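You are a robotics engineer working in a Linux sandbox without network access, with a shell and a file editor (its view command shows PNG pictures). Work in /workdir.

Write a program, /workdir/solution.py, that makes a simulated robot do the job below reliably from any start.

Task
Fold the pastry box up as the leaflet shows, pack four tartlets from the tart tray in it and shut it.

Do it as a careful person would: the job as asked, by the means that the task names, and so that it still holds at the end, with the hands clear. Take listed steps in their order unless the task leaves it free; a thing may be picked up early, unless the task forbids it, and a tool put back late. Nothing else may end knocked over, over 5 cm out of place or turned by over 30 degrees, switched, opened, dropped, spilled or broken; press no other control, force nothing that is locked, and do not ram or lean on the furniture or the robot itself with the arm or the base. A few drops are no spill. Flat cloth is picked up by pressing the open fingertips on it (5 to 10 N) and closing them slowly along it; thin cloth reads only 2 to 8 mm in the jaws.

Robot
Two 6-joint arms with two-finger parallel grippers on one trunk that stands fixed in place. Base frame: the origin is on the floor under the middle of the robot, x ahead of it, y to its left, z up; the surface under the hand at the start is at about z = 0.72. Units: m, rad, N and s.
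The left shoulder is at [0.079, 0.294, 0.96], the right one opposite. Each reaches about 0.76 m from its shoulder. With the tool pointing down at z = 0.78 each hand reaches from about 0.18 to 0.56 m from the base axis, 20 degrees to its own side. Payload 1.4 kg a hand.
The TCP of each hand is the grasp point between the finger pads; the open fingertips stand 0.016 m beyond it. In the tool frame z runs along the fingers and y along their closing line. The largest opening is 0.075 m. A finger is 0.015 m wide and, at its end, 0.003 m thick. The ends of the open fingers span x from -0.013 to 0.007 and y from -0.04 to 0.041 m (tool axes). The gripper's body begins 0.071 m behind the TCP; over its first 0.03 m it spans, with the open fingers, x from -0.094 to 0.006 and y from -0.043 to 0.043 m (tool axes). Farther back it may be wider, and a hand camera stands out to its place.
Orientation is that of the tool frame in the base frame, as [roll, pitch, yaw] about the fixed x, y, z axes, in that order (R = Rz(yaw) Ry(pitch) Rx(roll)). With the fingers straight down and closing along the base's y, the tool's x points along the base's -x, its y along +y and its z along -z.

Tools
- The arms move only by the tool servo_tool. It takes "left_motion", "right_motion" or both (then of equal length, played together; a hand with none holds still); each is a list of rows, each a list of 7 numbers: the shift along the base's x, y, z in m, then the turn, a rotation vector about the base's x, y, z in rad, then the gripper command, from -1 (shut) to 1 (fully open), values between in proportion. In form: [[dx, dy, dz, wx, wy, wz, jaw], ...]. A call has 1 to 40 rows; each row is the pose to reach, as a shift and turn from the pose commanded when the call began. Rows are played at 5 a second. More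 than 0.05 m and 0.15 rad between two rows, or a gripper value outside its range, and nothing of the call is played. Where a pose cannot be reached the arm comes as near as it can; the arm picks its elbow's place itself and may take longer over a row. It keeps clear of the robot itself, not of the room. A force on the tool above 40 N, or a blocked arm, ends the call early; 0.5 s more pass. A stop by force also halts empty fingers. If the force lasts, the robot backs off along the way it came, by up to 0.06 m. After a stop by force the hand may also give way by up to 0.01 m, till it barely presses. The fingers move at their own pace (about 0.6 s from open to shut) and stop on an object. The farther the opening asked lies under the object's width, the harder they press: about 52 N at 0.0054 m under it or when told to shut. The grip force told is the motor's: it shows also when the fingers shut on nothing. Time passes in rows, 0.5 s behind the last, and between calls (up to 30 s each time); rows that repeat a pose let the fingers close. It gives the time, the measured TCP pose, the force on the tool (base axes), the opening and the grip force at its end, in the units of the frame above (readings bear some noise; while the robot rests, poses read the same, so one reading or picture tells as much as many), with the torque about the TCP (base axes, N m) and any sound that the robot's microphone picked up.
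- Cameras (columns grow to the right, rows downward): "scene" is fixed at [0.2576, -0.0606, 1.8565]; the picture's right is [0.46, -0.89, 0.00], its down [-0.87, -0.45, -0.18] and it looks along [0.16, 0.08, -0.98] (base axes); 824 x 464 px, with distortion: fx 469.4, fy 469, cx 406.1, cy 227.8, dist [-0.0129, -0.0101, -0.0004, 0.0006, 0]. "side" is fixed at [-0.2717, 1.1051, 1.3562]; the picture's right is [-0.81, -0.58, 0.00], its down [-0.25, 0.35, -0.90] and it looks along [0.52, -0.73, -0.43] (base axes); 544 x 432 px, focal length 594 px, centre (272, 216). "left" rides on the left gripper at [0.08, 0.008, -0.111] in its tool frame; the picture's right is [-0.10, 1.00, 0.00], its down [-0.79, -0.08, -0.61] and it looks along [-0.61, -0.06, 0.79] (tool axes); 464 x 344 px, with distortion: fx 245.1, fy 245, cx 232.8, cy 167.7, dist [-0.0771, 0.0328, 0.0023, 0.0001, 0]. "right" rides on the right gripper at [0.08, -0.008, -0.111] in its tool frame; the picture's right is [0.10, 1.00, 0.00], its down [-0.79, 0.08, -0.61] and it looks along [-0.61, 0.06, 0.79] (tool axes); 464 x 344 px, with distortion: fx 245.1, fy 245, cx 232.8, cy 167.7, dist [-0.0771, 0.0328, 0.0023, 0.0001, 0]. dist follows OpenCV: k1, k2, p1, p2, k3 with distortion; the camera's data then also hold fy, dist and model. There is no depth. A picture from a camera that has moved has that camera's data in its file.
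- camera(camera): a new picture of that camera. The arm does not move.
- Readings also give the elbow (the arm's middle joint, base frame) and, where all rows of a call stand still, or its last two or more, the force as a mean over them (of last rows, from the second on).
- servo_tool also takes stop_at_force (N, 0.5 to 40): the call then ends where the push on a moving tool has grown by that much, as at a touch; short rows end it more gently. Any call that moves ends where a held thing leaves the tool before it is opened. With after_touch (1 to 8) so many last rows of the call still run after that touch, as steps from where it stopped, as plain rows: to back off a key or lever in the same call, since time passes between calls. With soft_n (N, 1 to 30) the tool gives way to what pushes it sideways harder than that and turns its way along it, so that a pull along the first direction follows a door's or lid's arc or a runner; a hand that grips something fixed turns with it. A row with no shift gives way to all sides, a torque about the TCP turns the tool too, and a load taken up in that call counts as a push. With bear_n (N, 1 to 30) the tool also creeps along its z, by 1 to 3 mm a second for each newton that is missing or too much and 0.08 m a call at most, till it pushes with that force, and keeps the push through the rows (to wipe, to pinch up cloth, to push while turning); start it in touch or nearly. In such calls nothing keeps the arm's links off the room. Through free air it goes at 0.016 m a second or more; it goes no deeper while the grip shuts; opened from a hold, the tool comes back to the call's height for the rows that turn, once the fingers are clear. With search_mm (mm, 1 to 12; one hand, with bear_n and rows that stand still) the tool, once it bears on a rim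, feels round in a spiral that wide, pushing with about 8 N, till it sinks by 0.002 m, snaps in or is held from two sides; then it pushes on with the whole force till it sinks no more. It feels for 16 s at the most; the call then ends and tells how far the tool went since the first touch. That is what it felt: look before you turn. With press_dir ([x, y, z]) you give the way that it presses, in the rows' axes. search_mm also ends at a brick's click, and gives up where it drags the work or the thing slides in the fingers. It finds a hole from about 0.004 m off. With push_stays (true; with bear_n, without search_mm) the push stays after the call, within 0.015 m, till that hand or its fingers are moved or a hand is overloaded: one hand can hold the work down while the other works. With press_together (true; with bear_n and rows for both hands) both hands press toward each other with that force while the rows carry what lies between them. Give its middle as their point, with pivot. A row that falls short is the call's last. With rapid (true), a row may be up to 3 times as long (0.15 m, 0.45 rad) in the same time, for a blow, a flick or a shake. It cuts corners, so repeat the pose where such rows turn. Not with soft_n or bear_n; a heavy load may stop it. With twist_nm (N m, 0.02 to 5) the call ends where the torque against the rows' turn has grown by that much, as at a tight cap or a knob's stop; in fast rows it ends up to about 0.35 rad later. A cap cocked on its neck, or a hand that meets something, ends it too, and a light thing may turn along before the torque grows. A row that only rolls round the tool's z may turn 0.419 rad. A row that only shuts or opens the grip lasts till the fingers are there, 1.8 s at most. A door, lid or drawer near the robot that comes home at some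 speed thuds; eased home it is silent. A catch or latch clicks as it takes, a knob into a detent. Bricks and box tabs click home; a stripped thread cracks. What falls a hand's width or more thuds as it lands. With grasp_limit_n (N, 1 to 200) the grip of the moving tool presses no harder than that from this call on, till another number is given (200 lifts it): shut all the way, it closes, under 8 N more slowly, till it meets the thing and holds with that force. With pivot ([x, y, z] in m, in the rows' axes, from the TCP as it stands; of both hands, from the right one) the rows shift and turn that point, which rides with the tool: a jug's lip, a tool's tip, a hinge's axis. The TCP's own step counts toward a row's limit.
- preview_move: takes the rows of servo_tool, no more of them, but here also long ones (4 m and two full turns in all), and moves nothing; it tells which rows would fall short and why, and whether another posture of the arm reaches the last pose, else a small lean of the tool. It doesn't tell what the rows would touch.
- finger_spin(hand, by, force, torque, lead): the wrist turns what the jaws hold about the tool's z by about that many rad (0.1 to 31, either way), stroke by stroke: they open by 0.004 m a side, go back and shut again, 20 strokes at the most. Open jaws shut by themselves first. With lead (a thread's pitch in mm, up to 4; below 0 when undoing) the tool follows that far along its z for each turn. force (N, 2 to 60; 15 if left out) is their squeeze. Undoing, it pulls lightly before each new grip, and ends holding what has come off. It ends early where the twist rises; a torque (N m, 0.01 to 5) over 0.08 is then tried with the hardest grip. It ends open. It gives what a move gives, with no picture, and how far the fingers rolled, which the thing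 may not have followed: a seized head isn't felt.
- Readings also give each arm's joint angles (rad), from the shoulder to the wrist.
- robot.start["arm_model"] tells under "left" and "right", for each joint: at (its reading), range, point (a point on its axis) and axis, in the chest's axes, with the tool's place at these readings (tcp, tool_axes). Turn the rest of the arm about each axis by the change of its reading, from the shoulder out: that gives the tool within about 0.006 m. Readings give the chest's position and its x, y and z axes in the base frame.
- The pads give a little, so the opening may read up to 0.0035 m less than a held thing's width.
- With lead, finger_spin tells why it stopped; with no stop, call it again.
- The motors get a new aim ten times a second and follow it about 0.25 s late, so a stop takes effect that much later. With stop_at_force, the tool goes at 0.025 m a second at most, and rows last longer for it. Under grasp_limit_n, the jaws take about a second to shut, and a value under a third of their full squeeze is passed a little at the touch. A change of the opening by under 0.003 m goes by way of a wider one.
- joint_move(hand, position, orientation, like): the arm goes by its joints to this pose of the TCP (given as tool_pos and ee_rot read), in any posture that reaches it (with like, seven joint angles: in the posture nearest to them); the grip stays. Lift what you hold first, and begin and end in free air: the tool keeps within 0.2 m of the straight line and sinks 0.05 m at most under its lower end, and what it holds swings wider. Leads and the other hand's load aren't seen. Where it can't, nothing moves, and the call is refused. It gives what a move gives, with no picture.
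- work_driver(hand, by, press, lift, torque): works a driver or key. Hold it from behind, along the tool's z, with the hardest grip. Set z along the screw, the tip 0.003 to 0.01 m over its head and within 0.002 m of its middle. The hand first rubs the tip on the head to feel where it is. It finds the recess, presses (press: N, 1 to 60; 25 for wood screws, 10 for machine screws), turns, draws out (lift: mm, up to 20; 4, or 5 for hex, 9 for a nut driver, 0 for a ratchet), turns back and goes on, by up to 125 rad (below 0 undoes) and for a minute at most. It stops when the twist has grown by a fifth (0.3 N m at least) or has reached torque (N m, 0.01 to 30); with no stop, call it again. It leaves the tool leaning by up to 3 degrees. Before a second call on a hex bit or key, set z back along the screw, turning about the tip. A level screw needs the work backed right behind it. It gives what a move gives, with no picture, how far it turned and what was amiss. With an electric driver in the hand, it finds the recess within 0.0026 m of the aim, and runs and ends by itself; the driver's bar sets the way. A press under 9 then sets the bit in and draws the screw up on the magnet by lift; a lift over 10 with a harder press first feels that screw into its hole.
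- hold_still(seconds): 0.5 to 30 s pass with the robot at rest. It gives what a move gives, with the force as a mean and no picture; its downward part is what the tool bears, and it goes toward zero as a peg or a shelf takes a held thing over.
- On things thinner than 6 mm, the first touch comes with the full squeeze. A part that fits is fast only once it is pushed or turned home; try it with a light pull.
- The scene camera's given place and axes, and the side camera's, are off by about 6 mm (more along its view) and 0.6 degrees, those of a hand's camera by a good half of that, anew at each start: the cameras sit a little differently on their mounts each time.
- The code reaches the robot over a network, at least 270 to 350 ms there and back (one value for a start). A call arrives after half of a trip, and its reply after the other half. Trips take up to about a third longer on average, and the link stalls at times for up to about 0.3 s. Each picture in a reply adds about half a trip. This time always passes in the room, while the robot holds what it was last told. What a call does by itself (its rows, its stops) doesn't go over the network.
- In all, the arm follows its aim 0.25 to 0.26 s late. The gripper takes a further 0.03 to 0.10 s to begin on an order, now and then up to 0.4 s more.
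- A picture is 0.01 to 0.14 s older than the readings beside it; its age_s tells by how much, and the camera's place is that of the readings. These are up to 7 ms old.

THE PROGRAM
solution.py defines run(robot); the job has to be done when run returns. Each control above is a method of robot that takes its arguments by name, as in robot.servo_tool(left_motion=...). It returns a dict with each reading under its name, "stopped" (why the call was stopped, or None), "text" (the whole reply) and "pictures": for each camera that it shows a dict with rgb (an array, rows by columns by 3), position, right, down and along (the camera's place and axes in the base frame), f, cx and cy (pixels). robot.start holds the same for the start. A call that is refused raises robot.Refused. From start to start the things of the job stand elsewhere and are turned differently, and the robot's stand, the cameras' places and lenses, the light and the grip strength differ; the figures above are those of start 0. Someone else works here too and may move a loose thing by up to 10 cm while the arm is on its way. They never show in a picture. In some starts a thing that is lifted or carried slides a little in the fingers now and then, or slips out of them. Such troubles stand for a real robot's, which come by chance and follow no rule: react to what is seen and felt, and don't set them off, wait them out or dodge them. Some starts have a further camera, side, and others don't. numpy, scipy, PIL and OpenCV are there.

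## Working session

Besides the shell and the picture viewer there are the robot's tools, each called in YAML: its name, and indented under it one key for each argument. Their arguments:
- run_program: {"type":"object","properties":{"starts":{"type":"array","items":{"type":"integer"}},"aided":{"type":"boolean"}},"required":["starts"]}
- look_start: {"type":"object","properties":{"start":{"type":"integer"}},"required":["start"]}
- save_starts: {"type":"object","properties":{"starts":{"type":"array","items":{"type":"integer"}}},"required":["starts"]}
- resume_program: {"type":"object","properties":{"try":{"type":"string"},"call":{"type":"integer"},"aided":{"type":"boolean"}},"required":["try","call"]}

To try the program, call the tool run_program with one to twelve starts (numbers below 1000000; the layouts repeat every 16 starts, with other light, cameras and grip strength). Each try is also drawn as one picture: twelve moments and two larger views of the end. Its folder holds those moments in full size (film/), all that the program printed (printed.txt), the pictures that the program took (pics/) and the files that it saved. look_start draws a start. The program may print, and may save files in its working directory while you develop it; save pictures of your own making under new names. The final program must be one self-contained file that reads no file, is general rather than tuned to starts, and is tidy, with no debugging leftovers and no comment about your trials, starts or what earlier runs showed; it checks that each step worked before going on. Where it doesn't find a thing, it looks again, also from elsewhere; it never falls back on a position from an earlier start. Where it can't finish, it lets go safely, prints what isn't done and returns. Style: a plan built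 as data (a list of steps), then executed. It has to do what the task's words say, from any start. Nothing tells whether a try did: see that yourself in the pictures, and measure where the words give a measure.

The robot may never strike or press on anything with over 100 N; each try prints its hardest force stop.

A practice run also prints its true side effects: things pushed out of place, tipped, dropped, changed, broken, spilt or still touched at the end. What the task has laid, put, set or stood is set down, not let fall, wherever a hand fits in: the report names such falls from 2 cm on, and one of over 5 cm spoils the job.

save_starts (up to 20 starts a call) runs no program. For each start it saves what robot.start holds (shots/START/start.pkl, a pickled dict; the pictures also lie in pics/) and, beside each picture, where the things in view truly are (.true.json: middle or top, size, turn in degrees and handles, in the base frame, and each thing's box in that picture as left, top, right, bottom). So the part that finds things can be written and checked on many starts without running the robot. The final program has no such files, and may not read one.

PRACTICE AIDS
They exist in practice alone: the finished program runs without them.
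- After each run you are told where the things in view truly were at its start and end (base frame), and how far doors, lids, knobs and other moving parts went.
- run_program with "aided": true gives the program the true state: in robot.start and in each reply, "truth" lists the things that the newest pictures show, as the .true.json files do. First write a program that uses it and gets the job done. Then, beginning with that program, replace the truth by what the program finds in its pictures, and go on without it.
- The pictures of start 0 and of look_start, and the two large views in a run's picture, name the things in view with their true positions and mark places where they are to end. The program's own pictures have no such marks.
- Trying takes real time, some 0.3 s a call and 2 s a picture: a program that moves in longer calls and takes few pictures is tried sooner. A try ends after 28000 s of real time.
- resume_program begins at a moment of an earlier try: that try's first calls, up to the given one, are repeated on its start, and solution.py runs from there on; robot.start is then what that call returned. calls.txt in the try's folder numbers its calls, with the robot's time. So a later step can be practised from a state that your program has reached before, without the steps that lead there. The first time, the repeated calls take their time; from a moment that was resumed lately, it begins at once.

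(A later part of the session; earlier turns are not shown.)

```bash
cd /workdir && ls && wc -l core.py steps.py dev.py solution.py && cat solution.py && cat dev.py
```

```text
__pycache__
col.npy
core.py
dev.py
dv.py
fits.py
lib.py
mk.py
mock.py
mont.py
old
pics
runs
seg.sh
shots
show.py
sol_keep.py
solution.py
start0
steps.py
t10.py
t11.py
t12.py
t13.py
t14.py
t15.py
t2.py
t3.py
t4.py
t5.py
t6.py
t7.py
t8.py
t9.py
t_cal.py
t_col.py
t_ekf.py
t_stiff.py
t_tip.py
tl.sh
v
vis.py
  635 core.py
  779 steps.py
  162 dev.py
   37 solution.py
 1613 total
import sys; sys.path.insert(0,'/workdir')
from dev import *
from steps import *
J=Job
SHOW[0]=('  !!','RESULT')

X=[385]
class At:
    def __init__(s,dx,y,yaw): s.v=(dx,y,yaw)
    def __call__(s,c): return np.array(s.v)+[c.x0,0,0]
def first(c):
    from_truth(c); c.park('right'); c.x0=np.clip(c.belief['box'][0],385,415)
def side_up(c,side,ear,*at):
    for _ in range(6):
        if c.belief[side]>38: return
        if c.belief[ear]<10: c.pinch_up(ear)
        else: c.lever_up(side,ear,*at)
    print('RESULT side failed'); raise SystemExit
def place(c,at):
    for _ in range(4):
        if np.hypot(*(c.belief['box'][:2]-at[:2]))>25: c.drag(shift(*at[:2],TABLE)@turn(z=c.belief['box'][2]))
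def curls(c):
    if c.x0>400: c.curl_front('IW',12,(70,))
    c.curl_front('WT',2.5,(125,118,110))
def locked(c):
    if c.belief['FW']<80 or c.belief['WT']<70: print('RESULT not locked'); raise SystemExit
PLAN=[(first,),(J.calibrate,'left'),(place,At(-5,175,0)),(J.calibrate,'right'),
      (side_up,'RS','RBE',At(0,175,10),At(0,175,-5)),(side_up,'LS','LBE',At(0,175,-5),At(0,165,0)),
      (J.bend,'RS',(147,143,139),(76,84),14,10),(J.bend,'LS',(147,143,139),(76,84),14,10,At(0,165,0)),
      (J.hold,'right',(0,-45)),(J.fold_ear,'left','LBE',80),(J.fold_ear,'left','RBE',80),(J.let_go,),(J.hold,'left',(0,40)),(J.fold_ear,'right','LFE',70),(J.fold_ear,'right','RFE',70),(J.let_go,),
      (J.tip_over,'FW',At(0,165,0)),(curls,),(J.hold,'left',(0,35),26),(J.lock_front,'right'),(J.let_go,),(locked,),
      (J.tip_over,'BW',At(-15,170,4)),(J.hold_front,At(0,175,20)),(J.raise_lid,),
      (J.fold_wing,'RW'),(J.present,At(0,175,5)),(J.fold_wing,'LW'),(J.fold_tuck,),(J.push_lid,),
      (J.present,At(0,90,45)),(J.let_go,),(J.pack,),(J.pack,),(J.pack,),(J.pack,),(J.lower_lid,),(J.shut,),
      ]
def run(robot):
    play(begin(robot,Job),PLAN)
import pickle,os,glob,re
from core import *
np.set_printoptions(precision=1,suppress=True,linewidth=220)
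SH={'left side':'LS','right side':'RS','left front ear':'LFE','right front ear':'RFE','left back ear':'LBE','right back ear':'RBE','front wall':'FW','wall top':'WT','inner wall':'IW','back wall':'BW','lid':'LID','left lid wing':'LW','right lid wing':'RW','lid flap':'TUCK'}
f1=lambda v:' '.join('%.1f'%x for x in v)
f0=lambda v:' '.join('%.0f'%x for x in v)
LOG=[]
import builtins
_print=builtins.print
ONLY=[]
SHOW=[None]   # None: all; else only the lines that start with one of these
def _log(*a,**k):
    t=' '.join(map(str,a))
    if k.get('file'): return _print(*a,**k)
    if os.getcwd()!='/workdir':
        with open('all.txt','a') as f: f.write(t+'\n')
    if SHOW[0] is None or t.startswith(SHOW[0]): _print(t)
builtins.print=_log
def truth(c):
    ang={}; box=None
    for t in c.reply.get('truth') or []:
        if t['name']=='pastry box': box=t
        elif 'now' in t and 'pastry' in t['name']: k=t['name'][11:]; ang[SH.get(k,k)]=t['now']
    return box,ang
def say(c,tag,*hands,pt=None):
    box,ang=truth(c); s=tag
    for h in hands:
        p=finger(0,0) if pt is None else pt
        LOG.append((h,c.aim[h],c.reading(h),c.reply[h+'_contact_force'],c.reply[h+'_ft_torque'],tag)); pickle.dump(LOG,open('log.pkl','wb'))
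        s+=f" | {h[0]} {f1(apply(c.pose(h),p))} F {f0(c.force(h))} w{c.opening(h):.1f}"
        if c.reply[h+'_grip_force']>1.5: s+=f" g{c.reply[h+'_grip_force']:.0f}"
    if box: s+=f" | box {f0(apply(inverse(c.belief.box()),1000*np.array(box['centre'])))} y{(box['yaw']-c.belief['box'][2]+180)%360-180:.0f} t{box['tilt']:.0f}"
    s+=' '+' '.join(f'{k}{ang[k]:.0f}' for k in CREASES if abs(ang.get(k,0))>0.9 and (not ONLY or k in ONLY))
    snd=[l for l in c.reply['text'].split('\n') if not l.startswith(('left_','right_','time_s','chest','left joints','right joints','Pictures','pictures'))]
    snd=' '.join(l for l in snd if not l.startswith(('stops so far','taken','stopped'))).replace('approached as far as the arm can','').replace('; the commanded pose is now the measured one','')
    print(s,snd[:110])
    if 'out of reach' in c.reply['text'] and not getattr(c,'lax',0): raise SystemExit
def from_truth(c,box=True,spread=(8,8,3)):
    b,ang=truth(c)
    if box and b: c.belief.expect('box',[b['centre'][0]*1e3,b['centre'][1]*1e3,b['yaw']],spread)
    for k,v in ang.items(): c.belief.expect(k,v,0.3 if abs(v)<1 else 1)
def draw(c,view,name,sc=2):
    im=view.rgb[:,:,::-1]; im=(255*np.clip(im/np.percentile(im,99.5),0,1)**0.75).astype(np.uint8); im=cv2.resize(im,None,fx=sc,fy=sc,interpolation=cv2.INTER_CUBIC)
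    F=inverse(c.belief.eye(view))@c.belief.panels()
    for p in view.pixels(on_panels(F,RIM_PANEL,RIM_POINT+[0,0,1.5])):
        if abs(p).max()<2000: cv2.circle(im,tuple(((p+.5)*sc-.5).round().astype(int)),1,(255,0,0),-1)
    cv2.imwrite(name+'.png',im)
def look(c,h,wide=False,quiet=False):
    v=c.view(h); a=apply(c.pose(h),finger(0,0)) if h in HANDS else np.zeros(3)
    s=c.belief.see_box(v,wide)
    if not quiet: print('  look',h,'%.2f'%s,c.belief.debug['found'],'innov',f1(apply(c.pose(h),finger(0,0))-a) if h in HANDS else '','box',c.belief['box'])
    return v
def save(c,key): pickle.dump((c.belief.x,c.belief.cov,c.mounts,c.trim,c.aim,c.jaw,c.goal),open(f'{key}.pkl','wb'))
def load(c,key,aim=True):
    f=sorted(glob.glob(f'/workdir/runs/*/{key}.pkl'))[-1]; d=pickle.load(open(f,'rb')); c.belief.x,c.belief.cov,c.mounts=d[:3]
    if aim: c.trim,c.aim,c.jaw,c.goal=d[3:]
def natural(c,h,p):
    d=apply(inverse(c.belief.box()),shoulder(h))-p
    return np.degrees(np.arctan2(d[1],d[0]))
def reachable(c,h,p,heading,need=4):
    "least outward lean"
    a=natural(c,h,np.array(p,float))
    for lean in range(0,50,5):
        T=shift(*p)@turn(-lean*sin(a),lean*cos(a),0)@tool([0,0,0],heading)
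        if margin(h,c.belief.box()@T)>need: break
    return T
def park(c,h):
    return inverse(c.belief.box())@tool([300,400 if h=='left' else -330,900],180)
def calibrate(c):
    from_truth(c)
    c.move(right=[(park(c,'right'),75)])
    for h,views in (('left',[([0,0,150],180),([0,60,110],110),([0,-60,90],215),([-30,-40,50],150)]),('right',[([0,0,150],215),([0,-60,90],265),([0,-70,90],160),([20,-70,50],215)])):
        got=False
        for i,(p,head) in enumerate(views):
            T=reachable(c,h,p,head)
            c.move(**{h:[(T,75),T,T]},speed=200); v=c.view(h)
            if not got: got=c.belief.see_fingers(v,c.opening(h))
            a=apply(c.pose(h),finger(0,0)); s=c.belief.see_box(v,wide=i<2)
            print('cal',h[0],'%.2f'%s,c.belief.debug['found'],'innov',f1(apply(c.pose(h),finger(0,0))-a),got,'lag',c.lag(h))
        c.move(**{h:[park(c,h)]},speed=200)

def leaning(c,h,p,heading,lean,point=finger(0,0)):
    a=natural(c,h,np.array(p,float))
    return shift(*p)@turn(-lean*sin(a),lean*cos(a),0)@tool([0,0,0],heading,point=point)

_y=np.load('/workdir/col.npy')
def balls(h,T,j):
    F=list(links(h,joints(h,T)[0])); F[-1]=T; x=_y; P=[];R=[]
    def add(k,a,b,r,n,r2=None):
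        u=np.linspace(0,1,n)[:,None]; P.append(apply(F[k],(1-u)*np.array(a)+u*np.array(b))); R.append(r+u[:,0]*((r if r2 is None else r2)-r))
    for s in(-1,1): add(4,[0,s*(j/2+3),8],[-40,s*(j/2+25),-55],8,4,8)
    add(4,[x[8],-50,-85],[x[8],50,-85],8,4)
    add(4,[x[12],-x[13],x[14]],[x[12],x[13],x[14]],x[15],4)
    add(4,[-44,0,x[16]],[-44,0,x[17]],x[18],3)
    add(4,[x[19],0,x[20]],[x[21],0,x[22]],x[23],3,x[24])
    add(2,[x[25],0,x[26]],[x[27],0,x[28]],x[29],3,x[30])
    add(1,[30,0,50],[225,0,62],45,6,30)
    return np.concatenate(P),np.concatenate(R)
def arm_gap2(A,B,ja=0,jb=0):
    P,R=balls('left',A,ja);Q,S=balls('right',B,jb); return (np.linalg.norm(P[:,None]-Q,axis=2)-R[:,None]-S).min()
def body_gap(h,T,j=0):
    P,R=balls(h,T,j); q=np.abs(P-[-200,0,788])-[364,450,88]
    return (np.linalg.norm(np.maximum(q,0),axis=1)+np.minimum(q.max(1),0)-R).min()

# ---- harness
class Counted:
    def __init__(s,robot,n): s.r=robot; s.n=n; s.start=robot.start; s.Refused=robot.Refused
    def __getattr__(s,k):
        f=getattr(s.r,k)
        def g(**kw):
            s.n+=1; r=f(**kw)
            if r.get('stopped'): print('  !!',s.n,r['stopped'][:90])
            for l in r.get('text','').split('\n'):
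                if re.search('sound|click|heard|thud|crack',l,re.I): print('  !!',s.n,l[:120])
            return r
        return g
QUIET=[]
def dbg(c,tag,*hands,view=None,pt=None):
    n=getattr(c.robot,'n',0)
    if view is not None and not getattr(c,'mock',0): draw(c,view,f'fit{n:03d}')
    c.lax=1; say(c,f'{n} '+tag,*hands,pt=pt)
def begin(robot,cls):
    "a fresh job, or the saved one of the moment that is resumed"
    t=robot.start['time_s']; job=cls.__new__(cls)
    if t<0.5:
        job.__init__(Counted(robot,0)); job.step=0; job.mock=type(robot).__name__=='Mock'; return job
    best=None
    for f in glob.glob('/workdir/runs/*/state_*.pkl'):
        d=pickle.load(open(f,'rb')); r=d['reply']
        e=abs(r['time_s']-t)/1000+sum(np.abs(np.array(r[h+'_tool_pos'])-robot.start[h+'_tool_pos']).sum() for h in HANDS)
        if best is None or e<best[0]-1e-9 or (abs(e-best[0])<1e-9 and f>best[1]): best=(e,f,d)
    e,f,d=best; print('resumed',f[14:],'%.4f'%e); n=d.pop('calls'); job.__dict__.update(d); job.robot=Counted(robot,n); job.mock=False; job.reply={**d['reply'],**robot.start}
    return job
def keep(job):
    d={k:v for k,v in job.__dict__.items() if k!='robot'}; d['reply']={k:v for k,v in job.reply.items() if k!='pictures'}; d['calls']=job.robot.n
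    pickle.dump(d,open(f'state_{job.robot.n:04d}.pkl','wb'))
def play(job,plan,first=None):
    if first is not None: job.step=first
    while job.step<len(plan):
        f,*a=plan[job.step]; a=[x(job) if type(x).__name__=='At' else x for x in a]; f(job,*a); job.step+=1
        job.reply=job.robot.hold_still(seconds=0.5); keep(job)
        say(job,f'== step {job.step-1} {f.__name__} {[x for x in a if isinstance(x,(str,int))]} call {job.robot.n} t{job.reply["time_s"]:.0f}')

AID=True
def aid(c,view,guesses):
    box,ang=truth(c)
    if not c.mock: pickle.dump(dict(camera=view.camera,pic=c.reply['pictures'][view.camera],tool=view.tool,belief=c.belief,guesses=guesses,ang=ang,box=box,jaw=dict(c.jaw)),open(f'view{c.robot.n:03d}.pkl','wb'))
    if c.mock:
        for k,v in guesses.items(): c.belief.expect(k,v[-1],1)
        return {}
    if not AID: return guesses
    for k,v in ang.items(): c.belief.expect(k,v,0.3 if abs(v)<1 else 1)
    for k in guesses:
        if k not in ang: print('   no truth for',k)
    return {k:v for k,v in guesses.items() if k not in ang}

def keepview(c,view):
    if not c.mock: pickle.dump(dict(camera=view.camera,pic=c.reply['pictures'][view.camera],tool=view.tool,belief=c.belief,truth=c.reply.get('truth'),jaw=dict(c.jaw)),open(f'tview{c.robot.n:03d}.pkl','wb'))
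def true_tart(c,at):
    T=[(apply(inverse(c.belief.box()),1000*np.array(t['centre'])),t['tilt']) for t in c.reply.get('truth') or [] if t['name']=='tartlet']
    if not T: return '-'
    p,t=min(T,key=lambda p:np.linalg.norm(p[0][:2]-at)); return f0(p)+f' t{t}'
```

```bash
cd /workdir && cat core.py | head -520
```

```text
import copy
import itertools
from collections import namedtuple

import cv2
import numpy as np
from scipy.spatial.transform import Rotation

# Lengths are in mm and angles in degrees, except in the joint model and in the robot's calls.
TABLE = 720.0
CARD = 3.0
HANDS = ("left", "right")


class Failed(Exception):
    """A step could not be done."""


# ------------------------------------------------------------------ poses (4 x 4 matrices)

def shift(x=0.0, y=0.0, z=0.0):
    T = np.eye(4)
    T[:3, 3] = x, y, z
    return T


def turn(x=0.0, y=0.0, z=0.0):
    """The turn by a rotation vector."""
    T = np.eye(4)
    T[:3, :3] = cv2.Rodrigues(np.radians([x, y, z]).astype(float))[0]
    return T


def inverse(T):
    return np.linalg.inv(T)


def apply(T, points):
    return np.asarray(points, float) @ T[:3, :3].T + T[:3, 3]


def turn_between(A, B):
    """The rotation vector that takes A's axes to B's."""
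    return np.degrees(Rotation.from_matrix(B[:3, :3] @ A[:3, :3].T).as_rotvec())


def between(A, B, part):
    T = turn(*part * turn_between(A, B)) @ A
    T[:3, 3] = A[:3, 3] + part * (B[:3, 3] - A[:3, 3])
    return T


def unit(v):
    return v / (np.linalg.norm(v, axis=-1, keepdims=True) + 1e-12)


def sin(a):
    return np.sin(np.radians(a))


def cos(a):
    return np.cos(np.radians(a))


# ------------------------------------------------------------------ the arms

JOINT_LOW = np.degrees([-2.583, -1.536, 0.035, -1.536, 0.035, -2.059])
JOINT_HIGH = np.degrees([3.019, 2.059, 3.054, 1.536, 3.107, 2.059])
STIFFNESS = np.array([80, 80, 80, 10, 10, 10.0])  # N m / rad
FLANGE = np.array([44.0, 0.0, 166.3])
UPPER_ARM, FOREARM, WRIST = 264.0, 252.2, 74.0


def shoulder(hand):
    return np.array([60.0, 300.0 if hand == "left" else -300.0, 960.0])


def joints(hand, T):
    """The joint angles for a tool pose, and how far the arm is stretched."""
    w = apply(T, -FLANGE) - shoulder(hand)
    azimuth = np.degrees(np.arctan2(w[1], w[0]))
    Q = turn(z=-azimuth) @ T
    out = np.degrees(np.arctan2(Q[0, 2], -Q[2, 2]))
    side = np.degrees(np.arcsin(np.clip(Q[1, 2], -1, 1)))
    r, v = np.hypot(w[0], w[1]) - 20 - WRIST * sin(out), w[2] + WRIST * cos(out)
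    stretch = np.hypot(r, v)
    bend = np.degrees(np.arccos(np.clip(
        (stretch ** 2 - UPPER_ARM ** 2 - FOREARM ** 2) / (2 * UPPER_ARM * FOREARM), -1, 1)))
    lift = np.degrees(np.arctan2(r, v) - np.arctan2(FOREARM * sin(bend), UPPER_ARM + FOREARM * cos(bend)))
    elbow = bend + 13.76
    M = (turn(y=-out) @ turn(x=side) @ turn(y=180)).T[:3, :3] @ Q[:3, :3]
    roll = np.degrees(np.arctan2(M[1, 0], M[0, 0]))
    return np.array([azimuth, lift, elbow, 180 - lift - elbow - out, 90 + side, roll]), stretch


def links(hand, q):
    """The frames of the upper arm, forearm, wrist, hand and tool."""
    upper = shift(*shoulder(hand)) @ turn(z=q[0]) @ shift(20) @ turn(y=q[1])
    fore = upper @ shift(z=UPPER_ARM) @ turn(y=q[2] - 90)
    wrist = fore @ shift(245, 0, 60) @ turn(y=q[3] - 90)
    palm = wrist @ shift(z=-WRIST) @ turn(x=q[4] - 90)
    return upper, fore, wrist, palm, palm @ turn(y=180) @ turn(z=q[5]) @ shift(*FLANGE)


def margin(hand, T):
    """How far a pose lies within the arm's range: below 0 it is out of reach."""
    q, stretch = joints(hand, T)
    return min((q - JOINT_LOW).min() - 2, (JOINT_HIGH - q).min() - 2, (498 - stretch) / 2)


LIMBS = [  # link, two points on it, the radius at each
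    (1, (30, 0, 50), (225, 0, 62), 45, 30),
    (2, (-7, 0, 4), (69, 0, -72), 48, 35),
    (4, (-44, 0, -130), (-44, 0, -175), 32, 32),
    (4, (-15, 0, -101), (90, 0, -126), 8, 14),
    (4, (-86, -52, -76), (-86, 52, -76), 10, 10),
    (4, (-5, -50, -85), (-5, 50, -85), 8, 8),
    (4, (-5, -22, -10), (-40, -42, -55), 8, 8),
    (4, (-5, 22, -10), (-40, 42, -55), 8, 8),
]
RADII = np.concatenate([np.linspace(*limb[3:], 5) for limb in LIMBS])


def hull(hand, T):
    """The middles of balls that fill the forearm and the hand."""
    frames = [*links(hand, joints(hand, T)[0])[:4], T]
    return np.concatenate([apply(frames[link], np.linspace(a, b, 5)) for link, a, b, _, _ in LIMBS])


def trunk_gap(balls):
    return (np.linalg.norm(np.maximum(balls[:, ::2] - [164, 876], 0), axis=1) - RADII).min()


def arm_gap(balls, others):
    return (np.linalg.norm(balls[:, None] - others, axis=2) - RADII[:, None] - RADII).min()


def pushing(hand, T, force, point):
    """The pose to command so that the soft arm, standing at T, exerts a force at a point of the tool."""
    q = joints(hand, T)[0]
    tips = [apply(links(hand, q + dq)[-1], point) for dq in np.r_[[np.zeros(6)], 0.01 * np.eye(6)]]
    torque = (tips[1:] - tips[0]) / np.radians(0.01) / 1000 @ force
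    return links(hand, q + np.degrees(torque / STIFFNESS))[-1] @ inverse(links(hand, q)[-1]) @ T


def loads(hand, q):
    """The weight's torque on the shoulder, elbow and two wrist joints, each near 1 at its largest."""
    upper, fore, wrist, palm, tool = links(hand, q)
    mass = apply(tool, [-40, 0, -110])

    def lever(frame, axis, point):
        return np.cross(point - frame[:3, 3], [0, 0, -1]) @ frame[:3, axis]
    return np.array([(0.5 * lever(upper, 1, fore[:3, 3]) + 0.5 * lever(upper, 1, mass)) / 300,
                     (0.5 * lever(fore, 1, wrist[:3, 3]) + 0.5 * lever(fore, 1, mass)) / 250,
                     lever(wrist, 1, mass) / 100, lever(palm, 0, mass) / 50])


# ------------------------------------------------------------------ the blank
# Box frame: the origin is under the middle of the bottom, y points to the lid and z up.

def mirrored(outline):
    return [(-x, y) for x, y in outline][::-1]


def symmetric(half):
    return half + mirrored(half)


SIDE = [(81.5, -83), (118.5, -83), (118.5, 83), (81.5, 83)]
FRONT_EAR = [(84.5, -83), (84.5, -130), (106, -130), (117.5, -110), (117.5, -83)]
BACK_EAR = [(84.5, 83), (117.5, 83), (117.5, 107), (106, 127), (84.5, 127)]
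WING = [(76.5, 128), (88, 135), (105, 160), (105, 268), (76.5, 279)]
PANELS = {  # name: parent, a point of the crease, its axis, outline
    "base": (None, None, None, symmetric([(81.5, -86.5), (81.5, 86.5)])),
    "RS": ("base", (81.5, 0), (0, -1), SIDE),
    "LS": ("base", (-81.5, 0), (0, 1), mirrored(SIDE)),
    "RFE": ("RS", (0, -83), (-1, 0), FRONT_EAR),
    "LFE": ("LS", (0, -83), (-1, 0), mirrored(FRONT_EAR)),
    "RBE": ("RS", (0, 83), (1, 0), BACK_EAR),
    "LBE": ("LS", (0, 83), (1, 0), mirrored(BACK_EAR)),
    "FW": ("base", (0, -86.5), (-1, 0), symmetric([(82, -123.5), (82, -86.5)])),
    "WT": ("FW", (0, -123.5), (-1, 0), symmetric([(78, -130.5), (78, -123.5)])),
    "IW": ("WT", (0, -130.5), (-1, 0), symmetric([(77, -166), (78, -130.5)])),
    "BW": ("base", (0, 86.5), (1, 0), symmetric([(81, 86.5), (81, 123.5)])),
    "LID": ("BW", (0, 123.5), (1, 0), symmetric([(76.5, 123.5), (76.5, 286)])),
    "RW": ("LID", (76.5, 0), (0, -1), WING),
    "LW": ("LID", (-76.5, 0), (0, 1), mirrored(WING)),
    "TUCK": ("LID", (0, 286), (1, 0), symmetric([(72, 286), (60, 315)])),
}
NAMES = list(PANELS)
CREASES = NAMES[1:]
OUTLINES = [np.array(PANELS[name][3], float) for name in NAMES]


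def panel_frames(angles):
    """For each panel, the pose that takes its points from the flat blank to the folded one."""
    frames = [np.eye(4)]
    for name, angle in zip(CREASES, angles):
        parent, point, axis, _ = PANELS[name]
        frames.append(frames[NAMES.index(parent)] @ shift(*point, CARD / 2) @ turn(*angle * np.array(axis))
                      @ shift(-point[0], -point[1], -CARD / 2))
    return np.array(frames)


def on_panels(frames, panel, points):
    return np.einsum("nij,nj->ni", frames[panel, :3, :3], points) + frames[panel, :3, 3]


def rim_samples():
    rows = []
    for k, outline in enumerate(OUTLINES):
        for a, b in zip(outline, np.roll(outline, -1, 0)):
            count = max(1, int(np.linalg.norm(b - a) / 4))
            rows += [[k, *(a + (b - a) * (i + 0.5) / count), 0, *unit(b - a), 0] for i in range(count)]
    rows = np.array(rows)
    return rows[:, 0].astype(int), rows[:, 1:4], rows[:, 4:7]


RIM_PANEL, RIM_POINT, RIM_ALONG = rim_samples()
RIM_OUT = np.cross(RIM_ALONG, [0, 0, 1])
FACE_POINT = 0.7 * RIM_POINT + 0.3 * np.array([[*o.mean(0), 0] for o in OUTLINES])[RIM_PANEL]


def beyond(outline, points):
    """How far points lie outside a convex outline: below 0 they are within it."""
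    out = unit(np.roll(outline, -1, 0) - outline)[:, ::-1] * [1, -1]
    return (points[..., :2] @ out.T - (outline * out).sum(1)).max(-1)


def card_gap(frames, points, names=NAMES):
    """About how far each point is from the nearest of some panels."""
    gaps = []
    for k in map(NAMES.index, names):
        local = apply(inverse(frames[k]), points)
        gaps.append(np.maximum(beyond(OUTLINES[k], local), abs(local[:, 2] - CARD / 2) - CARD / 2))
    return np.min(gaps, 0)


def first_hit(frames, eye, rays):
    """The distance at which each ray meets the card, and the panel that it meets (-1: none)."""
    nearest, which = np.full(len(rays), np.inf), np.full(len(rays), -1)
    for k, outline in enumerate(OUTLINES):
        e, v = apply(inverse(frames[k]), eye), rays @ frames[k, :3, :3]
        sides = np.roll(outline, -1, 0) - outline
        for z in (0, CARD):
            s = (z - e[2]) / np.where(abs(v[:, 2]) < 1e-9, 1e-9, v[:, 2])
            q = (e[:2] + s[:, None] * v[:, :2])[:, None] - outline
            hit = (q[..., 1] * sides[:, 0] >= q[..., 0] * sides[:, 1]).all(1) & (s > 0) & (s < nearest)
            nearest[hit], which[hit] = s[hit], k
    return nearest, which


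# ------------------------------------------------------------------ pictures

class View:
    """A picture with its camera's data, and the tool's read pose if a hand carries the camera."""

    def __init__(self, camera, picture, tool=None):
        self.camera, self.tool, self.rgb = camera, tool, picture["rgb"]
        self.size = np.array(self.rgb.shape[1::-1])
        self.focal = np.array([picture["f"], picture.get("fy", picture["f"])])
        self.centre = np.array([picture["cx"], picture["cy"]])
        self.dist = np.array(picture.get("dist", np.zeros(5)), float)
        self.pose = shift(*1000 * np.array(picture["position"]))
        u, _, vt = np.linalg.svd(np.array([picture["right"], picture["down"], picture["along"]]).T)
        self.pose[:3, :3] = u @ vt
        self.smooth = cv2.GaussianBlur(self.rgb.astype(np.float32), (0, 0), 0.7)
        log = np.log(self.smooth + 4)
        self.red, self.yellow = log[..., 0] - log[..., 1], log[..., 1] - log[..., 2]

    def pixels(self, points):
        """Where points, given in the camera's axes, show in the picture."""
        x, y = np.moveaxis(points[..., :2] / np.maximum(points[..., 2:], 1), -1, 0)
        k1, k2, p1, p2, k3 = self.dist
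        r = np.minimum(x * x + y * y, 2.0)
        g = 1 + k1 * r + k2 * r ** 2 + k3 * r ** 3
        return np.stack([x * g + 2 * p1 * x * y + p2 * (r + 2 * x * x),
                         y * g + 2 * p2 * x * y + p1 * (r + 2 * y * y)], -1) * self.focal + self.centre

    def shows(self, points, border=4):
        uv = self.pixels(points)
        return (uv > border).all(-1) & (uv < self.size - 1 - border).all(-1) & (points[..., 2] > 20)


def sample(image, uv):
    uv = uv.astype(np.float32)
    return cv2.remap(image, uv[..., 0], uv[..., 1], cv2.INTER_LINEAR, borderValue=0)


def card_map(view, frames):
    """+1 on card, -1 on the background, 0 where a dark hand hides it; frames are in the camera's axes."""
    points = on_panels(frames, RIM_PANEL, FACE_POINT)
    u, v = view.pixels(points[view.shows(points)]).round().astype(int).T
    red, warm, green = view.red, view.red + view.yellow, view.smooth[..., 1]
    seed = (warm[v, u] > 0.25) & (red[v, u] > 0.04) & (green[v, u] > 20)
    if seed.sum() < 10:
        return np.zeros_like(red)
    red0, warm0, green0 = (np.median(m[v[seed], u[seed]]) for m in (red, warm, green))
    card = np.clip(np.minimum.reduce([(red - red0 + 0.09) / 0.05, (warm - warm0 + 0.24) / 0.12,
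                                      (red0 + 0.25 - red) / 0.07]), -1, 1)
    dark = np.clip((0.72 * green0 - green) / (0.12 * green0), 0, 1)
    return np.where(card < 0, card * (1 - dark), card).astype(np.float32)


def silhouette(view, frames):
    """The card's outline against the background: panels, points on them, pixels and outward normals."""
    eye = np.array([inverse(F)[:3, 3] for F in frames])[RIM_PANEL]
    points = RIM_POINT.copy()
    points[:, 2] = np.where((((eye - points) * RIM_OUT).sum(1) > 0) == (eye[:, 2] > CARD / 2), 0, CARD)
    X = on_panels(frames, RIM_PANEL, points)
    along, out = (on_panels(frames, RIM_PANEL, points + d) - X for d in (RIM_ALONG, RIM_OUT))
    side = unit(np.cross(X, along))
    side *= np.sign((side * out).sum(1))[:, None]
    uv = view.pixels(X)
    normal = unit(view.pixels(X + 0.1 * along) - uv)[:, ::-1] * [1, -1]
    normal *= np.sign(((view.pixels(X + 0.1 * side) - uv) * normal).sum(1))[:, None]
    keep = np.flatnonzero(view.shows(X))
    for gap in (1.5, 4):
        keep = keep[first_hit(frames, np.zeros(3), unit(X[keep]) + side[keep] * gap / view.focal[0])[1] < 0]
    return RIM_PANEL[keep], points[keep], uv[keep], normal[keep]


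def find_edges(card, uv, normal, reach):
    """The step from card to background along each normal: its pixel, whether found, whether in view."""
    steps = np.arange(-reach - 4, reach + 4.1, 0.5)
    profile = sample(card, uv[:, None] + steps[:, None] * normal[:, None])
    total = np.c_[np.zeros(len(uv)), np.cumsum(profile, 1)]
    j = np.arange(8, len(steps) - 8)
    inner, outer = (total[:, j] - total[:, j - 8]) / 8, (total[:, j + 9] - total[:, j + 1]) / 8
    best = np.arange(len(uv)), (inner - outer - 0.3 * (steps[j] / reach) ** 2).argmax(1)
    return (uv + steps[j][best[1]][:, None] * normal, (inner[best] > 0.3) & (outer[best] < -0.3),
            abs(profile).mean(1) > 0.6)


def coarse_shift(view, card, frames, reach=80):
    """The shift in the picture that best lays the model over the card map."""
    step = 4
    u, v = np.meshgrid(*(np.arange(-reach, n + reach, step) for n in view.size))
    rays = np.c_[(np.c_[u.ravel(), v.ravel()] - view.centre) / view.focal, np.ones(u.size)]
    inside = (first_hit(frames, np.zeros(3), rays)[1] >= 0).reshape(u.shape).astype(np.float32)
    model = 2 * inside - cv2.dilate(inside, np.ones((15, 15)))
    score = cv2.matchTemplate(model, np.ascontiguousarray(card[::step, ::step]), cv2.TM_CCORR)
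    return reach - step * np.array(cv2.minMaxLoc(score)[3])


def find_fingertip(view, uv, half=16, zoom=4):
    """The pixel of a dark fingertip near uv, or None if it doesn't stand out."""
    u, v = np.round(uv).astype(int)
    grey = cv2.GaussianBlur(view.rgb[v - half:v + half, u - half:u + half].astype(np.float32).mean(2), (0, 0), 0.5)
    grey = cv2.resize(grey, None, fx=zoom, fy=zoom, interpolation=cv2.INTER_CUBIC)
    dark, light = np.percentile(grey[-6 * zoom:], 10), np.percentile(grey[:half * zoom], 40)
    if light <= 1.6 * dark or np.percentile(grey[:4 * zoom], 3) < (dark + light) / 2:
        return None
    labels = cv2.connectedComponents((grey < (dark + light) / 2).astype(np.uint8))[1]
    y, x = np.nonzero(labels == np.bincount(labels[-1], minlength=2)[1:].argmax() + 1)
    top = y < y.min() + 2.5 * zoom
    return (np.array([x[top].mean(), y[top].mean()]) + 0.5) / zoom - 0.5 + [u - half, v - half]


def from_above(view, eye, height, step):
    """A grid over the bench at a height, the pixels where it shows, and whether it shows."""
    grid = np.stack(np.meshgrid(np.arange(100, 850, step), np.arange(-650, 700, step), indexing="ij"), -1)
    points = apply(inverse(eye), np.dstack([grid, np.full(grid.shape[:2], TABLE + height)]))
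    return grid, view.pixels(points), view.shows(points, 1)


def find_tartlets(view, eye, step=1.5):
    """The middles of the round red fillings that lie in a yellow crust."""
    grid, uv, shown = from_above(view, eye, 20, step)
    red = ((sample(view.red, uv) > 0.75) & shown).astype(np.uint8)
    crust = sample(view.yellow, uv) - np.median(view.yellow) > 0.3
    found = []
    for blob in cv2.findContours(cv2.morphologyEx(red, cv2.MORPH_CLOSE, np.ones((3, 3))), cv2.RETR_EXTERNAL, cv2.CHAIN_APPROX_NONE)[0]:
        (v, u), radius = cv2.minEnclosingCircle(blob)
        if 15 < radius * step < 28:
            middle = grid[0, 0] + step * np.array([u, v])
            off = np.linalg.norm(grid - middle, axis=2)
            if red[off < 8].mean() > 0.5 and red[off < radius * step].mean() > 0.6 and crust[abs(off - radius * step - 2) < 2].mean() > 0.12:
                found.append(middle)
    return found


# ------------------------------------------------------------------ what is known

class Belief:
    """A Kalman filter over the errors of arms and cameras, the box's pose and its creases' angles."""

    PARTS = {  # name: mean, standard deviation
        **{hand + " joints": ([0] * 6, [2, 1.5, 2, 2.5, 2, 2.5]) for hand in HANDS},
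        **{hand + " sag": ([0.9, 1.5, 0.5, 0.3], [0.8, 0.8, 0.6, 0.5]) for hand in HANDS},
        **{hand: ([0] * 6, [2.5] * 3 + [0.35] * 3) for hand in HANDS},
        "scene": ([0] * 6, [6, 6, 9] + [0.6] * 3),
        "play": ([0] * 6, [0.15, 0.1, 0.1, 0.2, 0.3, 0.3]),
        "box": ([0] * 3, [8, 8, 3]),
        **{name: ([0], [0.2]) for name in CREASES},
    }

    def __init__(self):
        ends = np.cumsum([len(mean) for mean, _ in self.PARTS.values()])
        self.at = {name: np.arange(end - len(part[0]), end) for (name, part), end in zip(self.PARTS.items(), ends)}
        self.x = np.concatenate([mean for mean, _ in self.PARTS.values()]).astype(float)
        self.cov = np.diag(np.concatenate([spread for _, spread in self.PARTS.values()]) ** 2)

    def __getitem__(self, name):
        return self.x[self.at[name]].squeeze()[()]

    def spread(self, name):
        return np.sqrt(np.diag(self.cov)[self.at[name]]).squeeze()[()]

    def expect(self, name, value, spread):
        """Replace what is known of a part."""
        i = self.at[name]
        self.x[i], self.cov[i], self.cov[:, i] = value, 0, 0
        self.cov[i, i] = np.square(spread)

    def loosen(self, name, spread):
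        self.cov[self.at[name], self.at[name]] += np.square(spread)

    def box(self):
        x, y, yaw = self["box"]
        return shift(x, y, TABLE) @ turn(z=yaw)

    def panels(self):
        return self.box() @ panel_frames(self.x[-len(CREASES):])

    def true(self, hand, read):
        """Where a tool truly is that reads this pose."""
        q = joints(hand, read)[0]
        error = self[hand + " joints"] + self["play"] + np.r_[0, self[hand + " sag"] * loads(hand, q), 0]
        return links(hand, q + error)[-1] @ inverse(links(hand, q)[-1]) @ read

    def read(self, hand, true):
        """What a tool reads that truly is at this pose."""
        read = true
        for _ in range(4):
            read = read @ inverse(self.true(hand, read)) @ true
        return read

    def mount(self, view):
        """The camera's pose on its tool or, for a fixed one, in the room."""
        error = self[view.camera]
        pose = view.pose if view.tool is None else inverse(view.tool) @ view.pose
        return pose @ shift(*error[:3]) @ turn(*error[3:])

    def eye(self, view):
        return self.mount(view) if view.tool is None else self.true(view.camera, view.tool) @ self.mount(view)

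    def correct(self, prior, names, residuals, noise, scale):
        """One step of an iterated, robust update from the prior state; returns the covariance after it."""
        index = np.concatenate([self.at[name] for name in names])
        e, slopes = residuals(), []
        for i in index:
            self.x[i] += 0.01
            slopes.append((residuals() - e) / 0.01)
            self.x[i] -= 0.01
        J = np.array(slopes).T
        weighted = J.T / (1 + (e / scale) ** 2) ** 2 / noise ** 2
        gain = self.cov[:, index] @ np.linalg.inv(np.eye(len(index)) + weighted @ J @ self.cov[np.ix_(index, index)])
        self.x = prior - gain @ weighted @ (e - J @ (self.x - prior)[index])
        return self.cov - gain @ weighted @ J @ self.cov[index]

    def see_fingers(self, view, opening):
        """Learn from the fingertips in a hand's picture how its camera sits."""
        tips = np.array([[5, side * (opening / 2 + 2.4), 16] for side in (-1, 1)])

        def pixels():
            return view.pixels(apply(inverse(self.mount(view)), tips))
        found = [find_fingertip(view, uv) for uv in pixels()]
        if any(uv is None for uv in found):
            return False
        prior = self.x.copy()
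        for _ in range(2):
            cov = self.correct(prior, [view.camera], lambda: (pixels() - found).ravel(), 1.2, 15)
        self.cov = cov
        return True

    def see_box(self, view, wide=False):
        """Fit the card's outline to a picture. Returns the share of it that fits; a poor fit is dropped."""
        prior, names = self.x.copy(), [view.camera, "box"] + CREASES
        if view.tool is not None:
            names += [view.camera + " joints", view.camera + " sag", "play"]

        def frames():
            return inverse(self.eye(view)) @ self.panels()
        card, share = card_map(view, frames()), 0.0
        if wide:
            panel, points, uv, _ = silhouette(view, frames())
            aim = uv + coarse_shift(view, card, frames())
            for _ in range(2 if len(uv) else 0):
                self.correct(prior, names, lambda: (view.pixels(on_panels(frames(), panel, points)) - aim).ravel(), 30, 99)
        for reach in (30, 20, 20, 12, 8, 5, 3) if wide else (20, 12, 8, 5, 3):
            panel, points, uv, normal = silhouette(view, frames())
            if len(uv) < 15:
                break
            edge, found, in_view = find_edges(card, uv, normal, reach)
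            if found.sum() < 15:
                break

            def residuals():
                return ((view.pixels(on_panels(frames(), panel, points)) - edge) * normal).sum(1)[found]
            for _ in range(2):
                cov = self.correct(prior, names, residuals, max(2.0, 0.4 * reach), max(1.2, 0.3 * reach))
        else:
            share = (abs(residuals()) < 1.5).sum() / max((in_view | found).sum(), 25)
        self.debug = dict(play=self["play"].copy(), n=len(uv), found=int(found.sum()) if len(uv) >= 15 else 0, eye=self.eye(view))
        if share < 0.5:
            self.x = prior
        else:
            self.cov = cov
            self.expect("play", *self.PARTS["play"])
            if view.tool is not None:
                self.loosen(view.camera + " joints", 0.06)
        return share


# ------------------------------------------------------------------ driving the robot

def finger(side, opening, x=0.0):
    """The end of a finger's inner face in the tool frame; side is the sign of its y."""
    return np.array([x, side * opening / 2, 16.0])
```

```bash
cd /workdir && sed -n 520,640p core.py
```

```text
    return np.array([x, side * opening / 2, 16.0])


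def finger_points(side, opening):
    """Points on a finger's faces in the tool frame, from its end up."""
    return np.array([(x, side * (opening / 2 + y), 16 - h) for h in np.arange(0, 70, 2.0)
                     for y in (0, 3 + 0.36 * h) for x in np.linspace(6, -9 - 0.75 * h, 4)])


def tool(at, heading, roll=0.0, pitch=0.0, point=finger(0, 0)):
    """The tool pose that puts one of its points at a place.

    The camera's side faces the heading; the top leans by roll to the tool's +y and by pitch to the camera's side.
    """
    return shift(*at) @ turn(z=heading) @ turn(x=roll) @ turn(y=pitch) @ turn(x=180) @ shift(*-point)


# A leg of a path ends at a pose, with an opening (None: as before) and a force exerted at a tool point.
Leg = namedtuple("Leg", "pose jaw push point", defaults=(None, (0, 0, 0), (0, 0, 16)))


class Cell:
    """The robot and what is known of the room. Poses are true ones, in the box frame."""

    def __init__(self, robot):
        self.robot, self.reply, self.belief = robot, robot.start, Belief()
        self.aim = {hand: self.reading(hand) for hand in HANDS}
        self.mounts = {hand: inverse(self.aim[hand]) @ View(hand, robot.start["pictures"][hand]).pose
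                       for hand in HANDS if hand in robot.start["pictures"]}
        self.trim = {hand: np.zeros(6) for hand in HANDS}
        self.goal = {hand: None for hand in HANDS}
        self.jaw = {hand: min(75.0, self.opening(hand)) for hand in HANDS}

    def reading(self, hand):
        T = shift(*1000 * np.array(self.reply[hand + "_tool_pos"]))
        T[:3, :3] = Rotation.from_euler("xyz", self.reply[hand + "_ee_rot"]).as_matrix()
        return T

    def opening(self, hand):
        return 1000 * self.reply[hand + "_gripper_width"]

    def force(self, hand):
        return np.array(self.reply[hand + "_contact_force"]) @ self.belief.box()[:3, :3]

    def pose(self, hand):
        return inverse(self.belief.box()) @ self.belief.true(hand, self.reading(hand))

    def command(self, hand, leg):
        box = self.belief.box()
        read = pushing(hand, self.belief.read(hand, box @ leg.pose), box[:3, :3] @ leg.push, leg.point)
        T = turn(*self.trim[hand][3:]) @ read
        T[:3, 3] = read[:3, 3] + self.trim[hand][:3]
        return T

    def move(self, speed=150, **paths):
        """Play the hands' paths together, leg by leg. Returns whether they ran to their ends."""
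        options = {key: paths.pop(key) for key in list(paths) if key not in HANDS}
        rows = {hand: [] for hand in paths}
        last = {hand: (self.aim[hand], self.jaw[hand]) for hand in paths}
        for i in range(max(map(len, paths.values()))):
            ends = {}
            for hand, path in paths.items():
                leg = path[min(i, len(path) - 1)]
                leg = self.goal[hand] = Leg(*leg) if isinstance(leg, tuple) else Leg(leg)
                ends[hand] = self.command(hand, leg), last[hand][1] if leg.jaw is None else leg.jaw
            count = 1 + int(max(max(np.linalg.norm((ends[h][0] - last[h][0])[:3, 3]) * 5 / speed,
                                    np.linalg.norm(turn_between(last[h][0], ends[h][0])) / min(8, 2 + speed / 12))
                                for h in paths))
            for hand in paths:
                (A, a), (B, b) = last[hand], ends[hand]
                rows[hand] += [(between(A, B, k / count), a + (b - a) * k / count) for k in range(1, count + 1)]
            last = ends
        for first in range(0, len(rows[hand]), 40):
            if not self.play({hand: rows[hand][first:first + 40] for hand in rows}, options):
                return False
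        return True

    def play(self, rows, options):
        motions = {hand + "_motion": [[*map(float, (T - self.aim[hand])[:3, 3] / 1000),
                                       *map(float, np.radians(turn_between(self.aim[hand], T))),
                                       float(np.clip(jaw / 37.5 - 1, -1, 1))] for T, jaw in rows[hand]]
                   for hand in rows}
        self.reply = self.robot.servo_tool(**motions, **options)
        done = not self.reply["stopped"] and "out of reach" not in self.reply["text"]
        for hand in rows:
            self.aim[hand], self.jaw[hand] = rows[hand][-1]
        for hand in () if done else HANDS if self.reply["stopped"] else rows:
            self.aim[hand], self.trim[hand] = self.reading(hand), np.zeros(6)
        return done

    def lag(self, hand):
        """How far the tool falls short of its goal: shift and turn in the room's axes."""
        want, has = self.belief.read(hand, self.belief.box() @ self.goal[hand].pose), self.reading(hand)
        return np.r_[(want - has)[:3, 3], turn_between(has, want)]

    def settle(self, *hands, within=1.2, limit=12):
        """Trim the commands of hands in free air till they are at their goals."""
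        for _ in range(3):
            off = [h for h in hands if np.linalg.norm(self.lag(h)[:3]) > within or np.linalg.norm(self.lag(h)[3:]) > 1.5]
            if not off:
                return
            for hand in off:
                self.trim[hand] = np.clip(self.trim[hand] + self.lag(hand), -limit, limit)
            self.move(**{hand: [self.goal[hand]] for hand in off})

    def view(self, camera):
        """A new picture; it is taken again if the hand was still on its way."""
        for again in (True, False):
            self.reply = {**self.reply, **self.robot.camera(camera=camera)}
            view = View(camera, self.reply["pictures"][camera])
            if camera in HANDS:
                view.tool = view.pose @ inverse(self.mounts[camera])
                self.drift = np.linalg.norm((view.tool - self.reading(camera))[:3, 3])  # DEV
            if view.tool is None or not again or np.linalg.norm((view.tool - self.reading(camera))[:3, 3]) < 4:
                return view
            self.reply = self.robot.hold_still(seconds=0.5)
```

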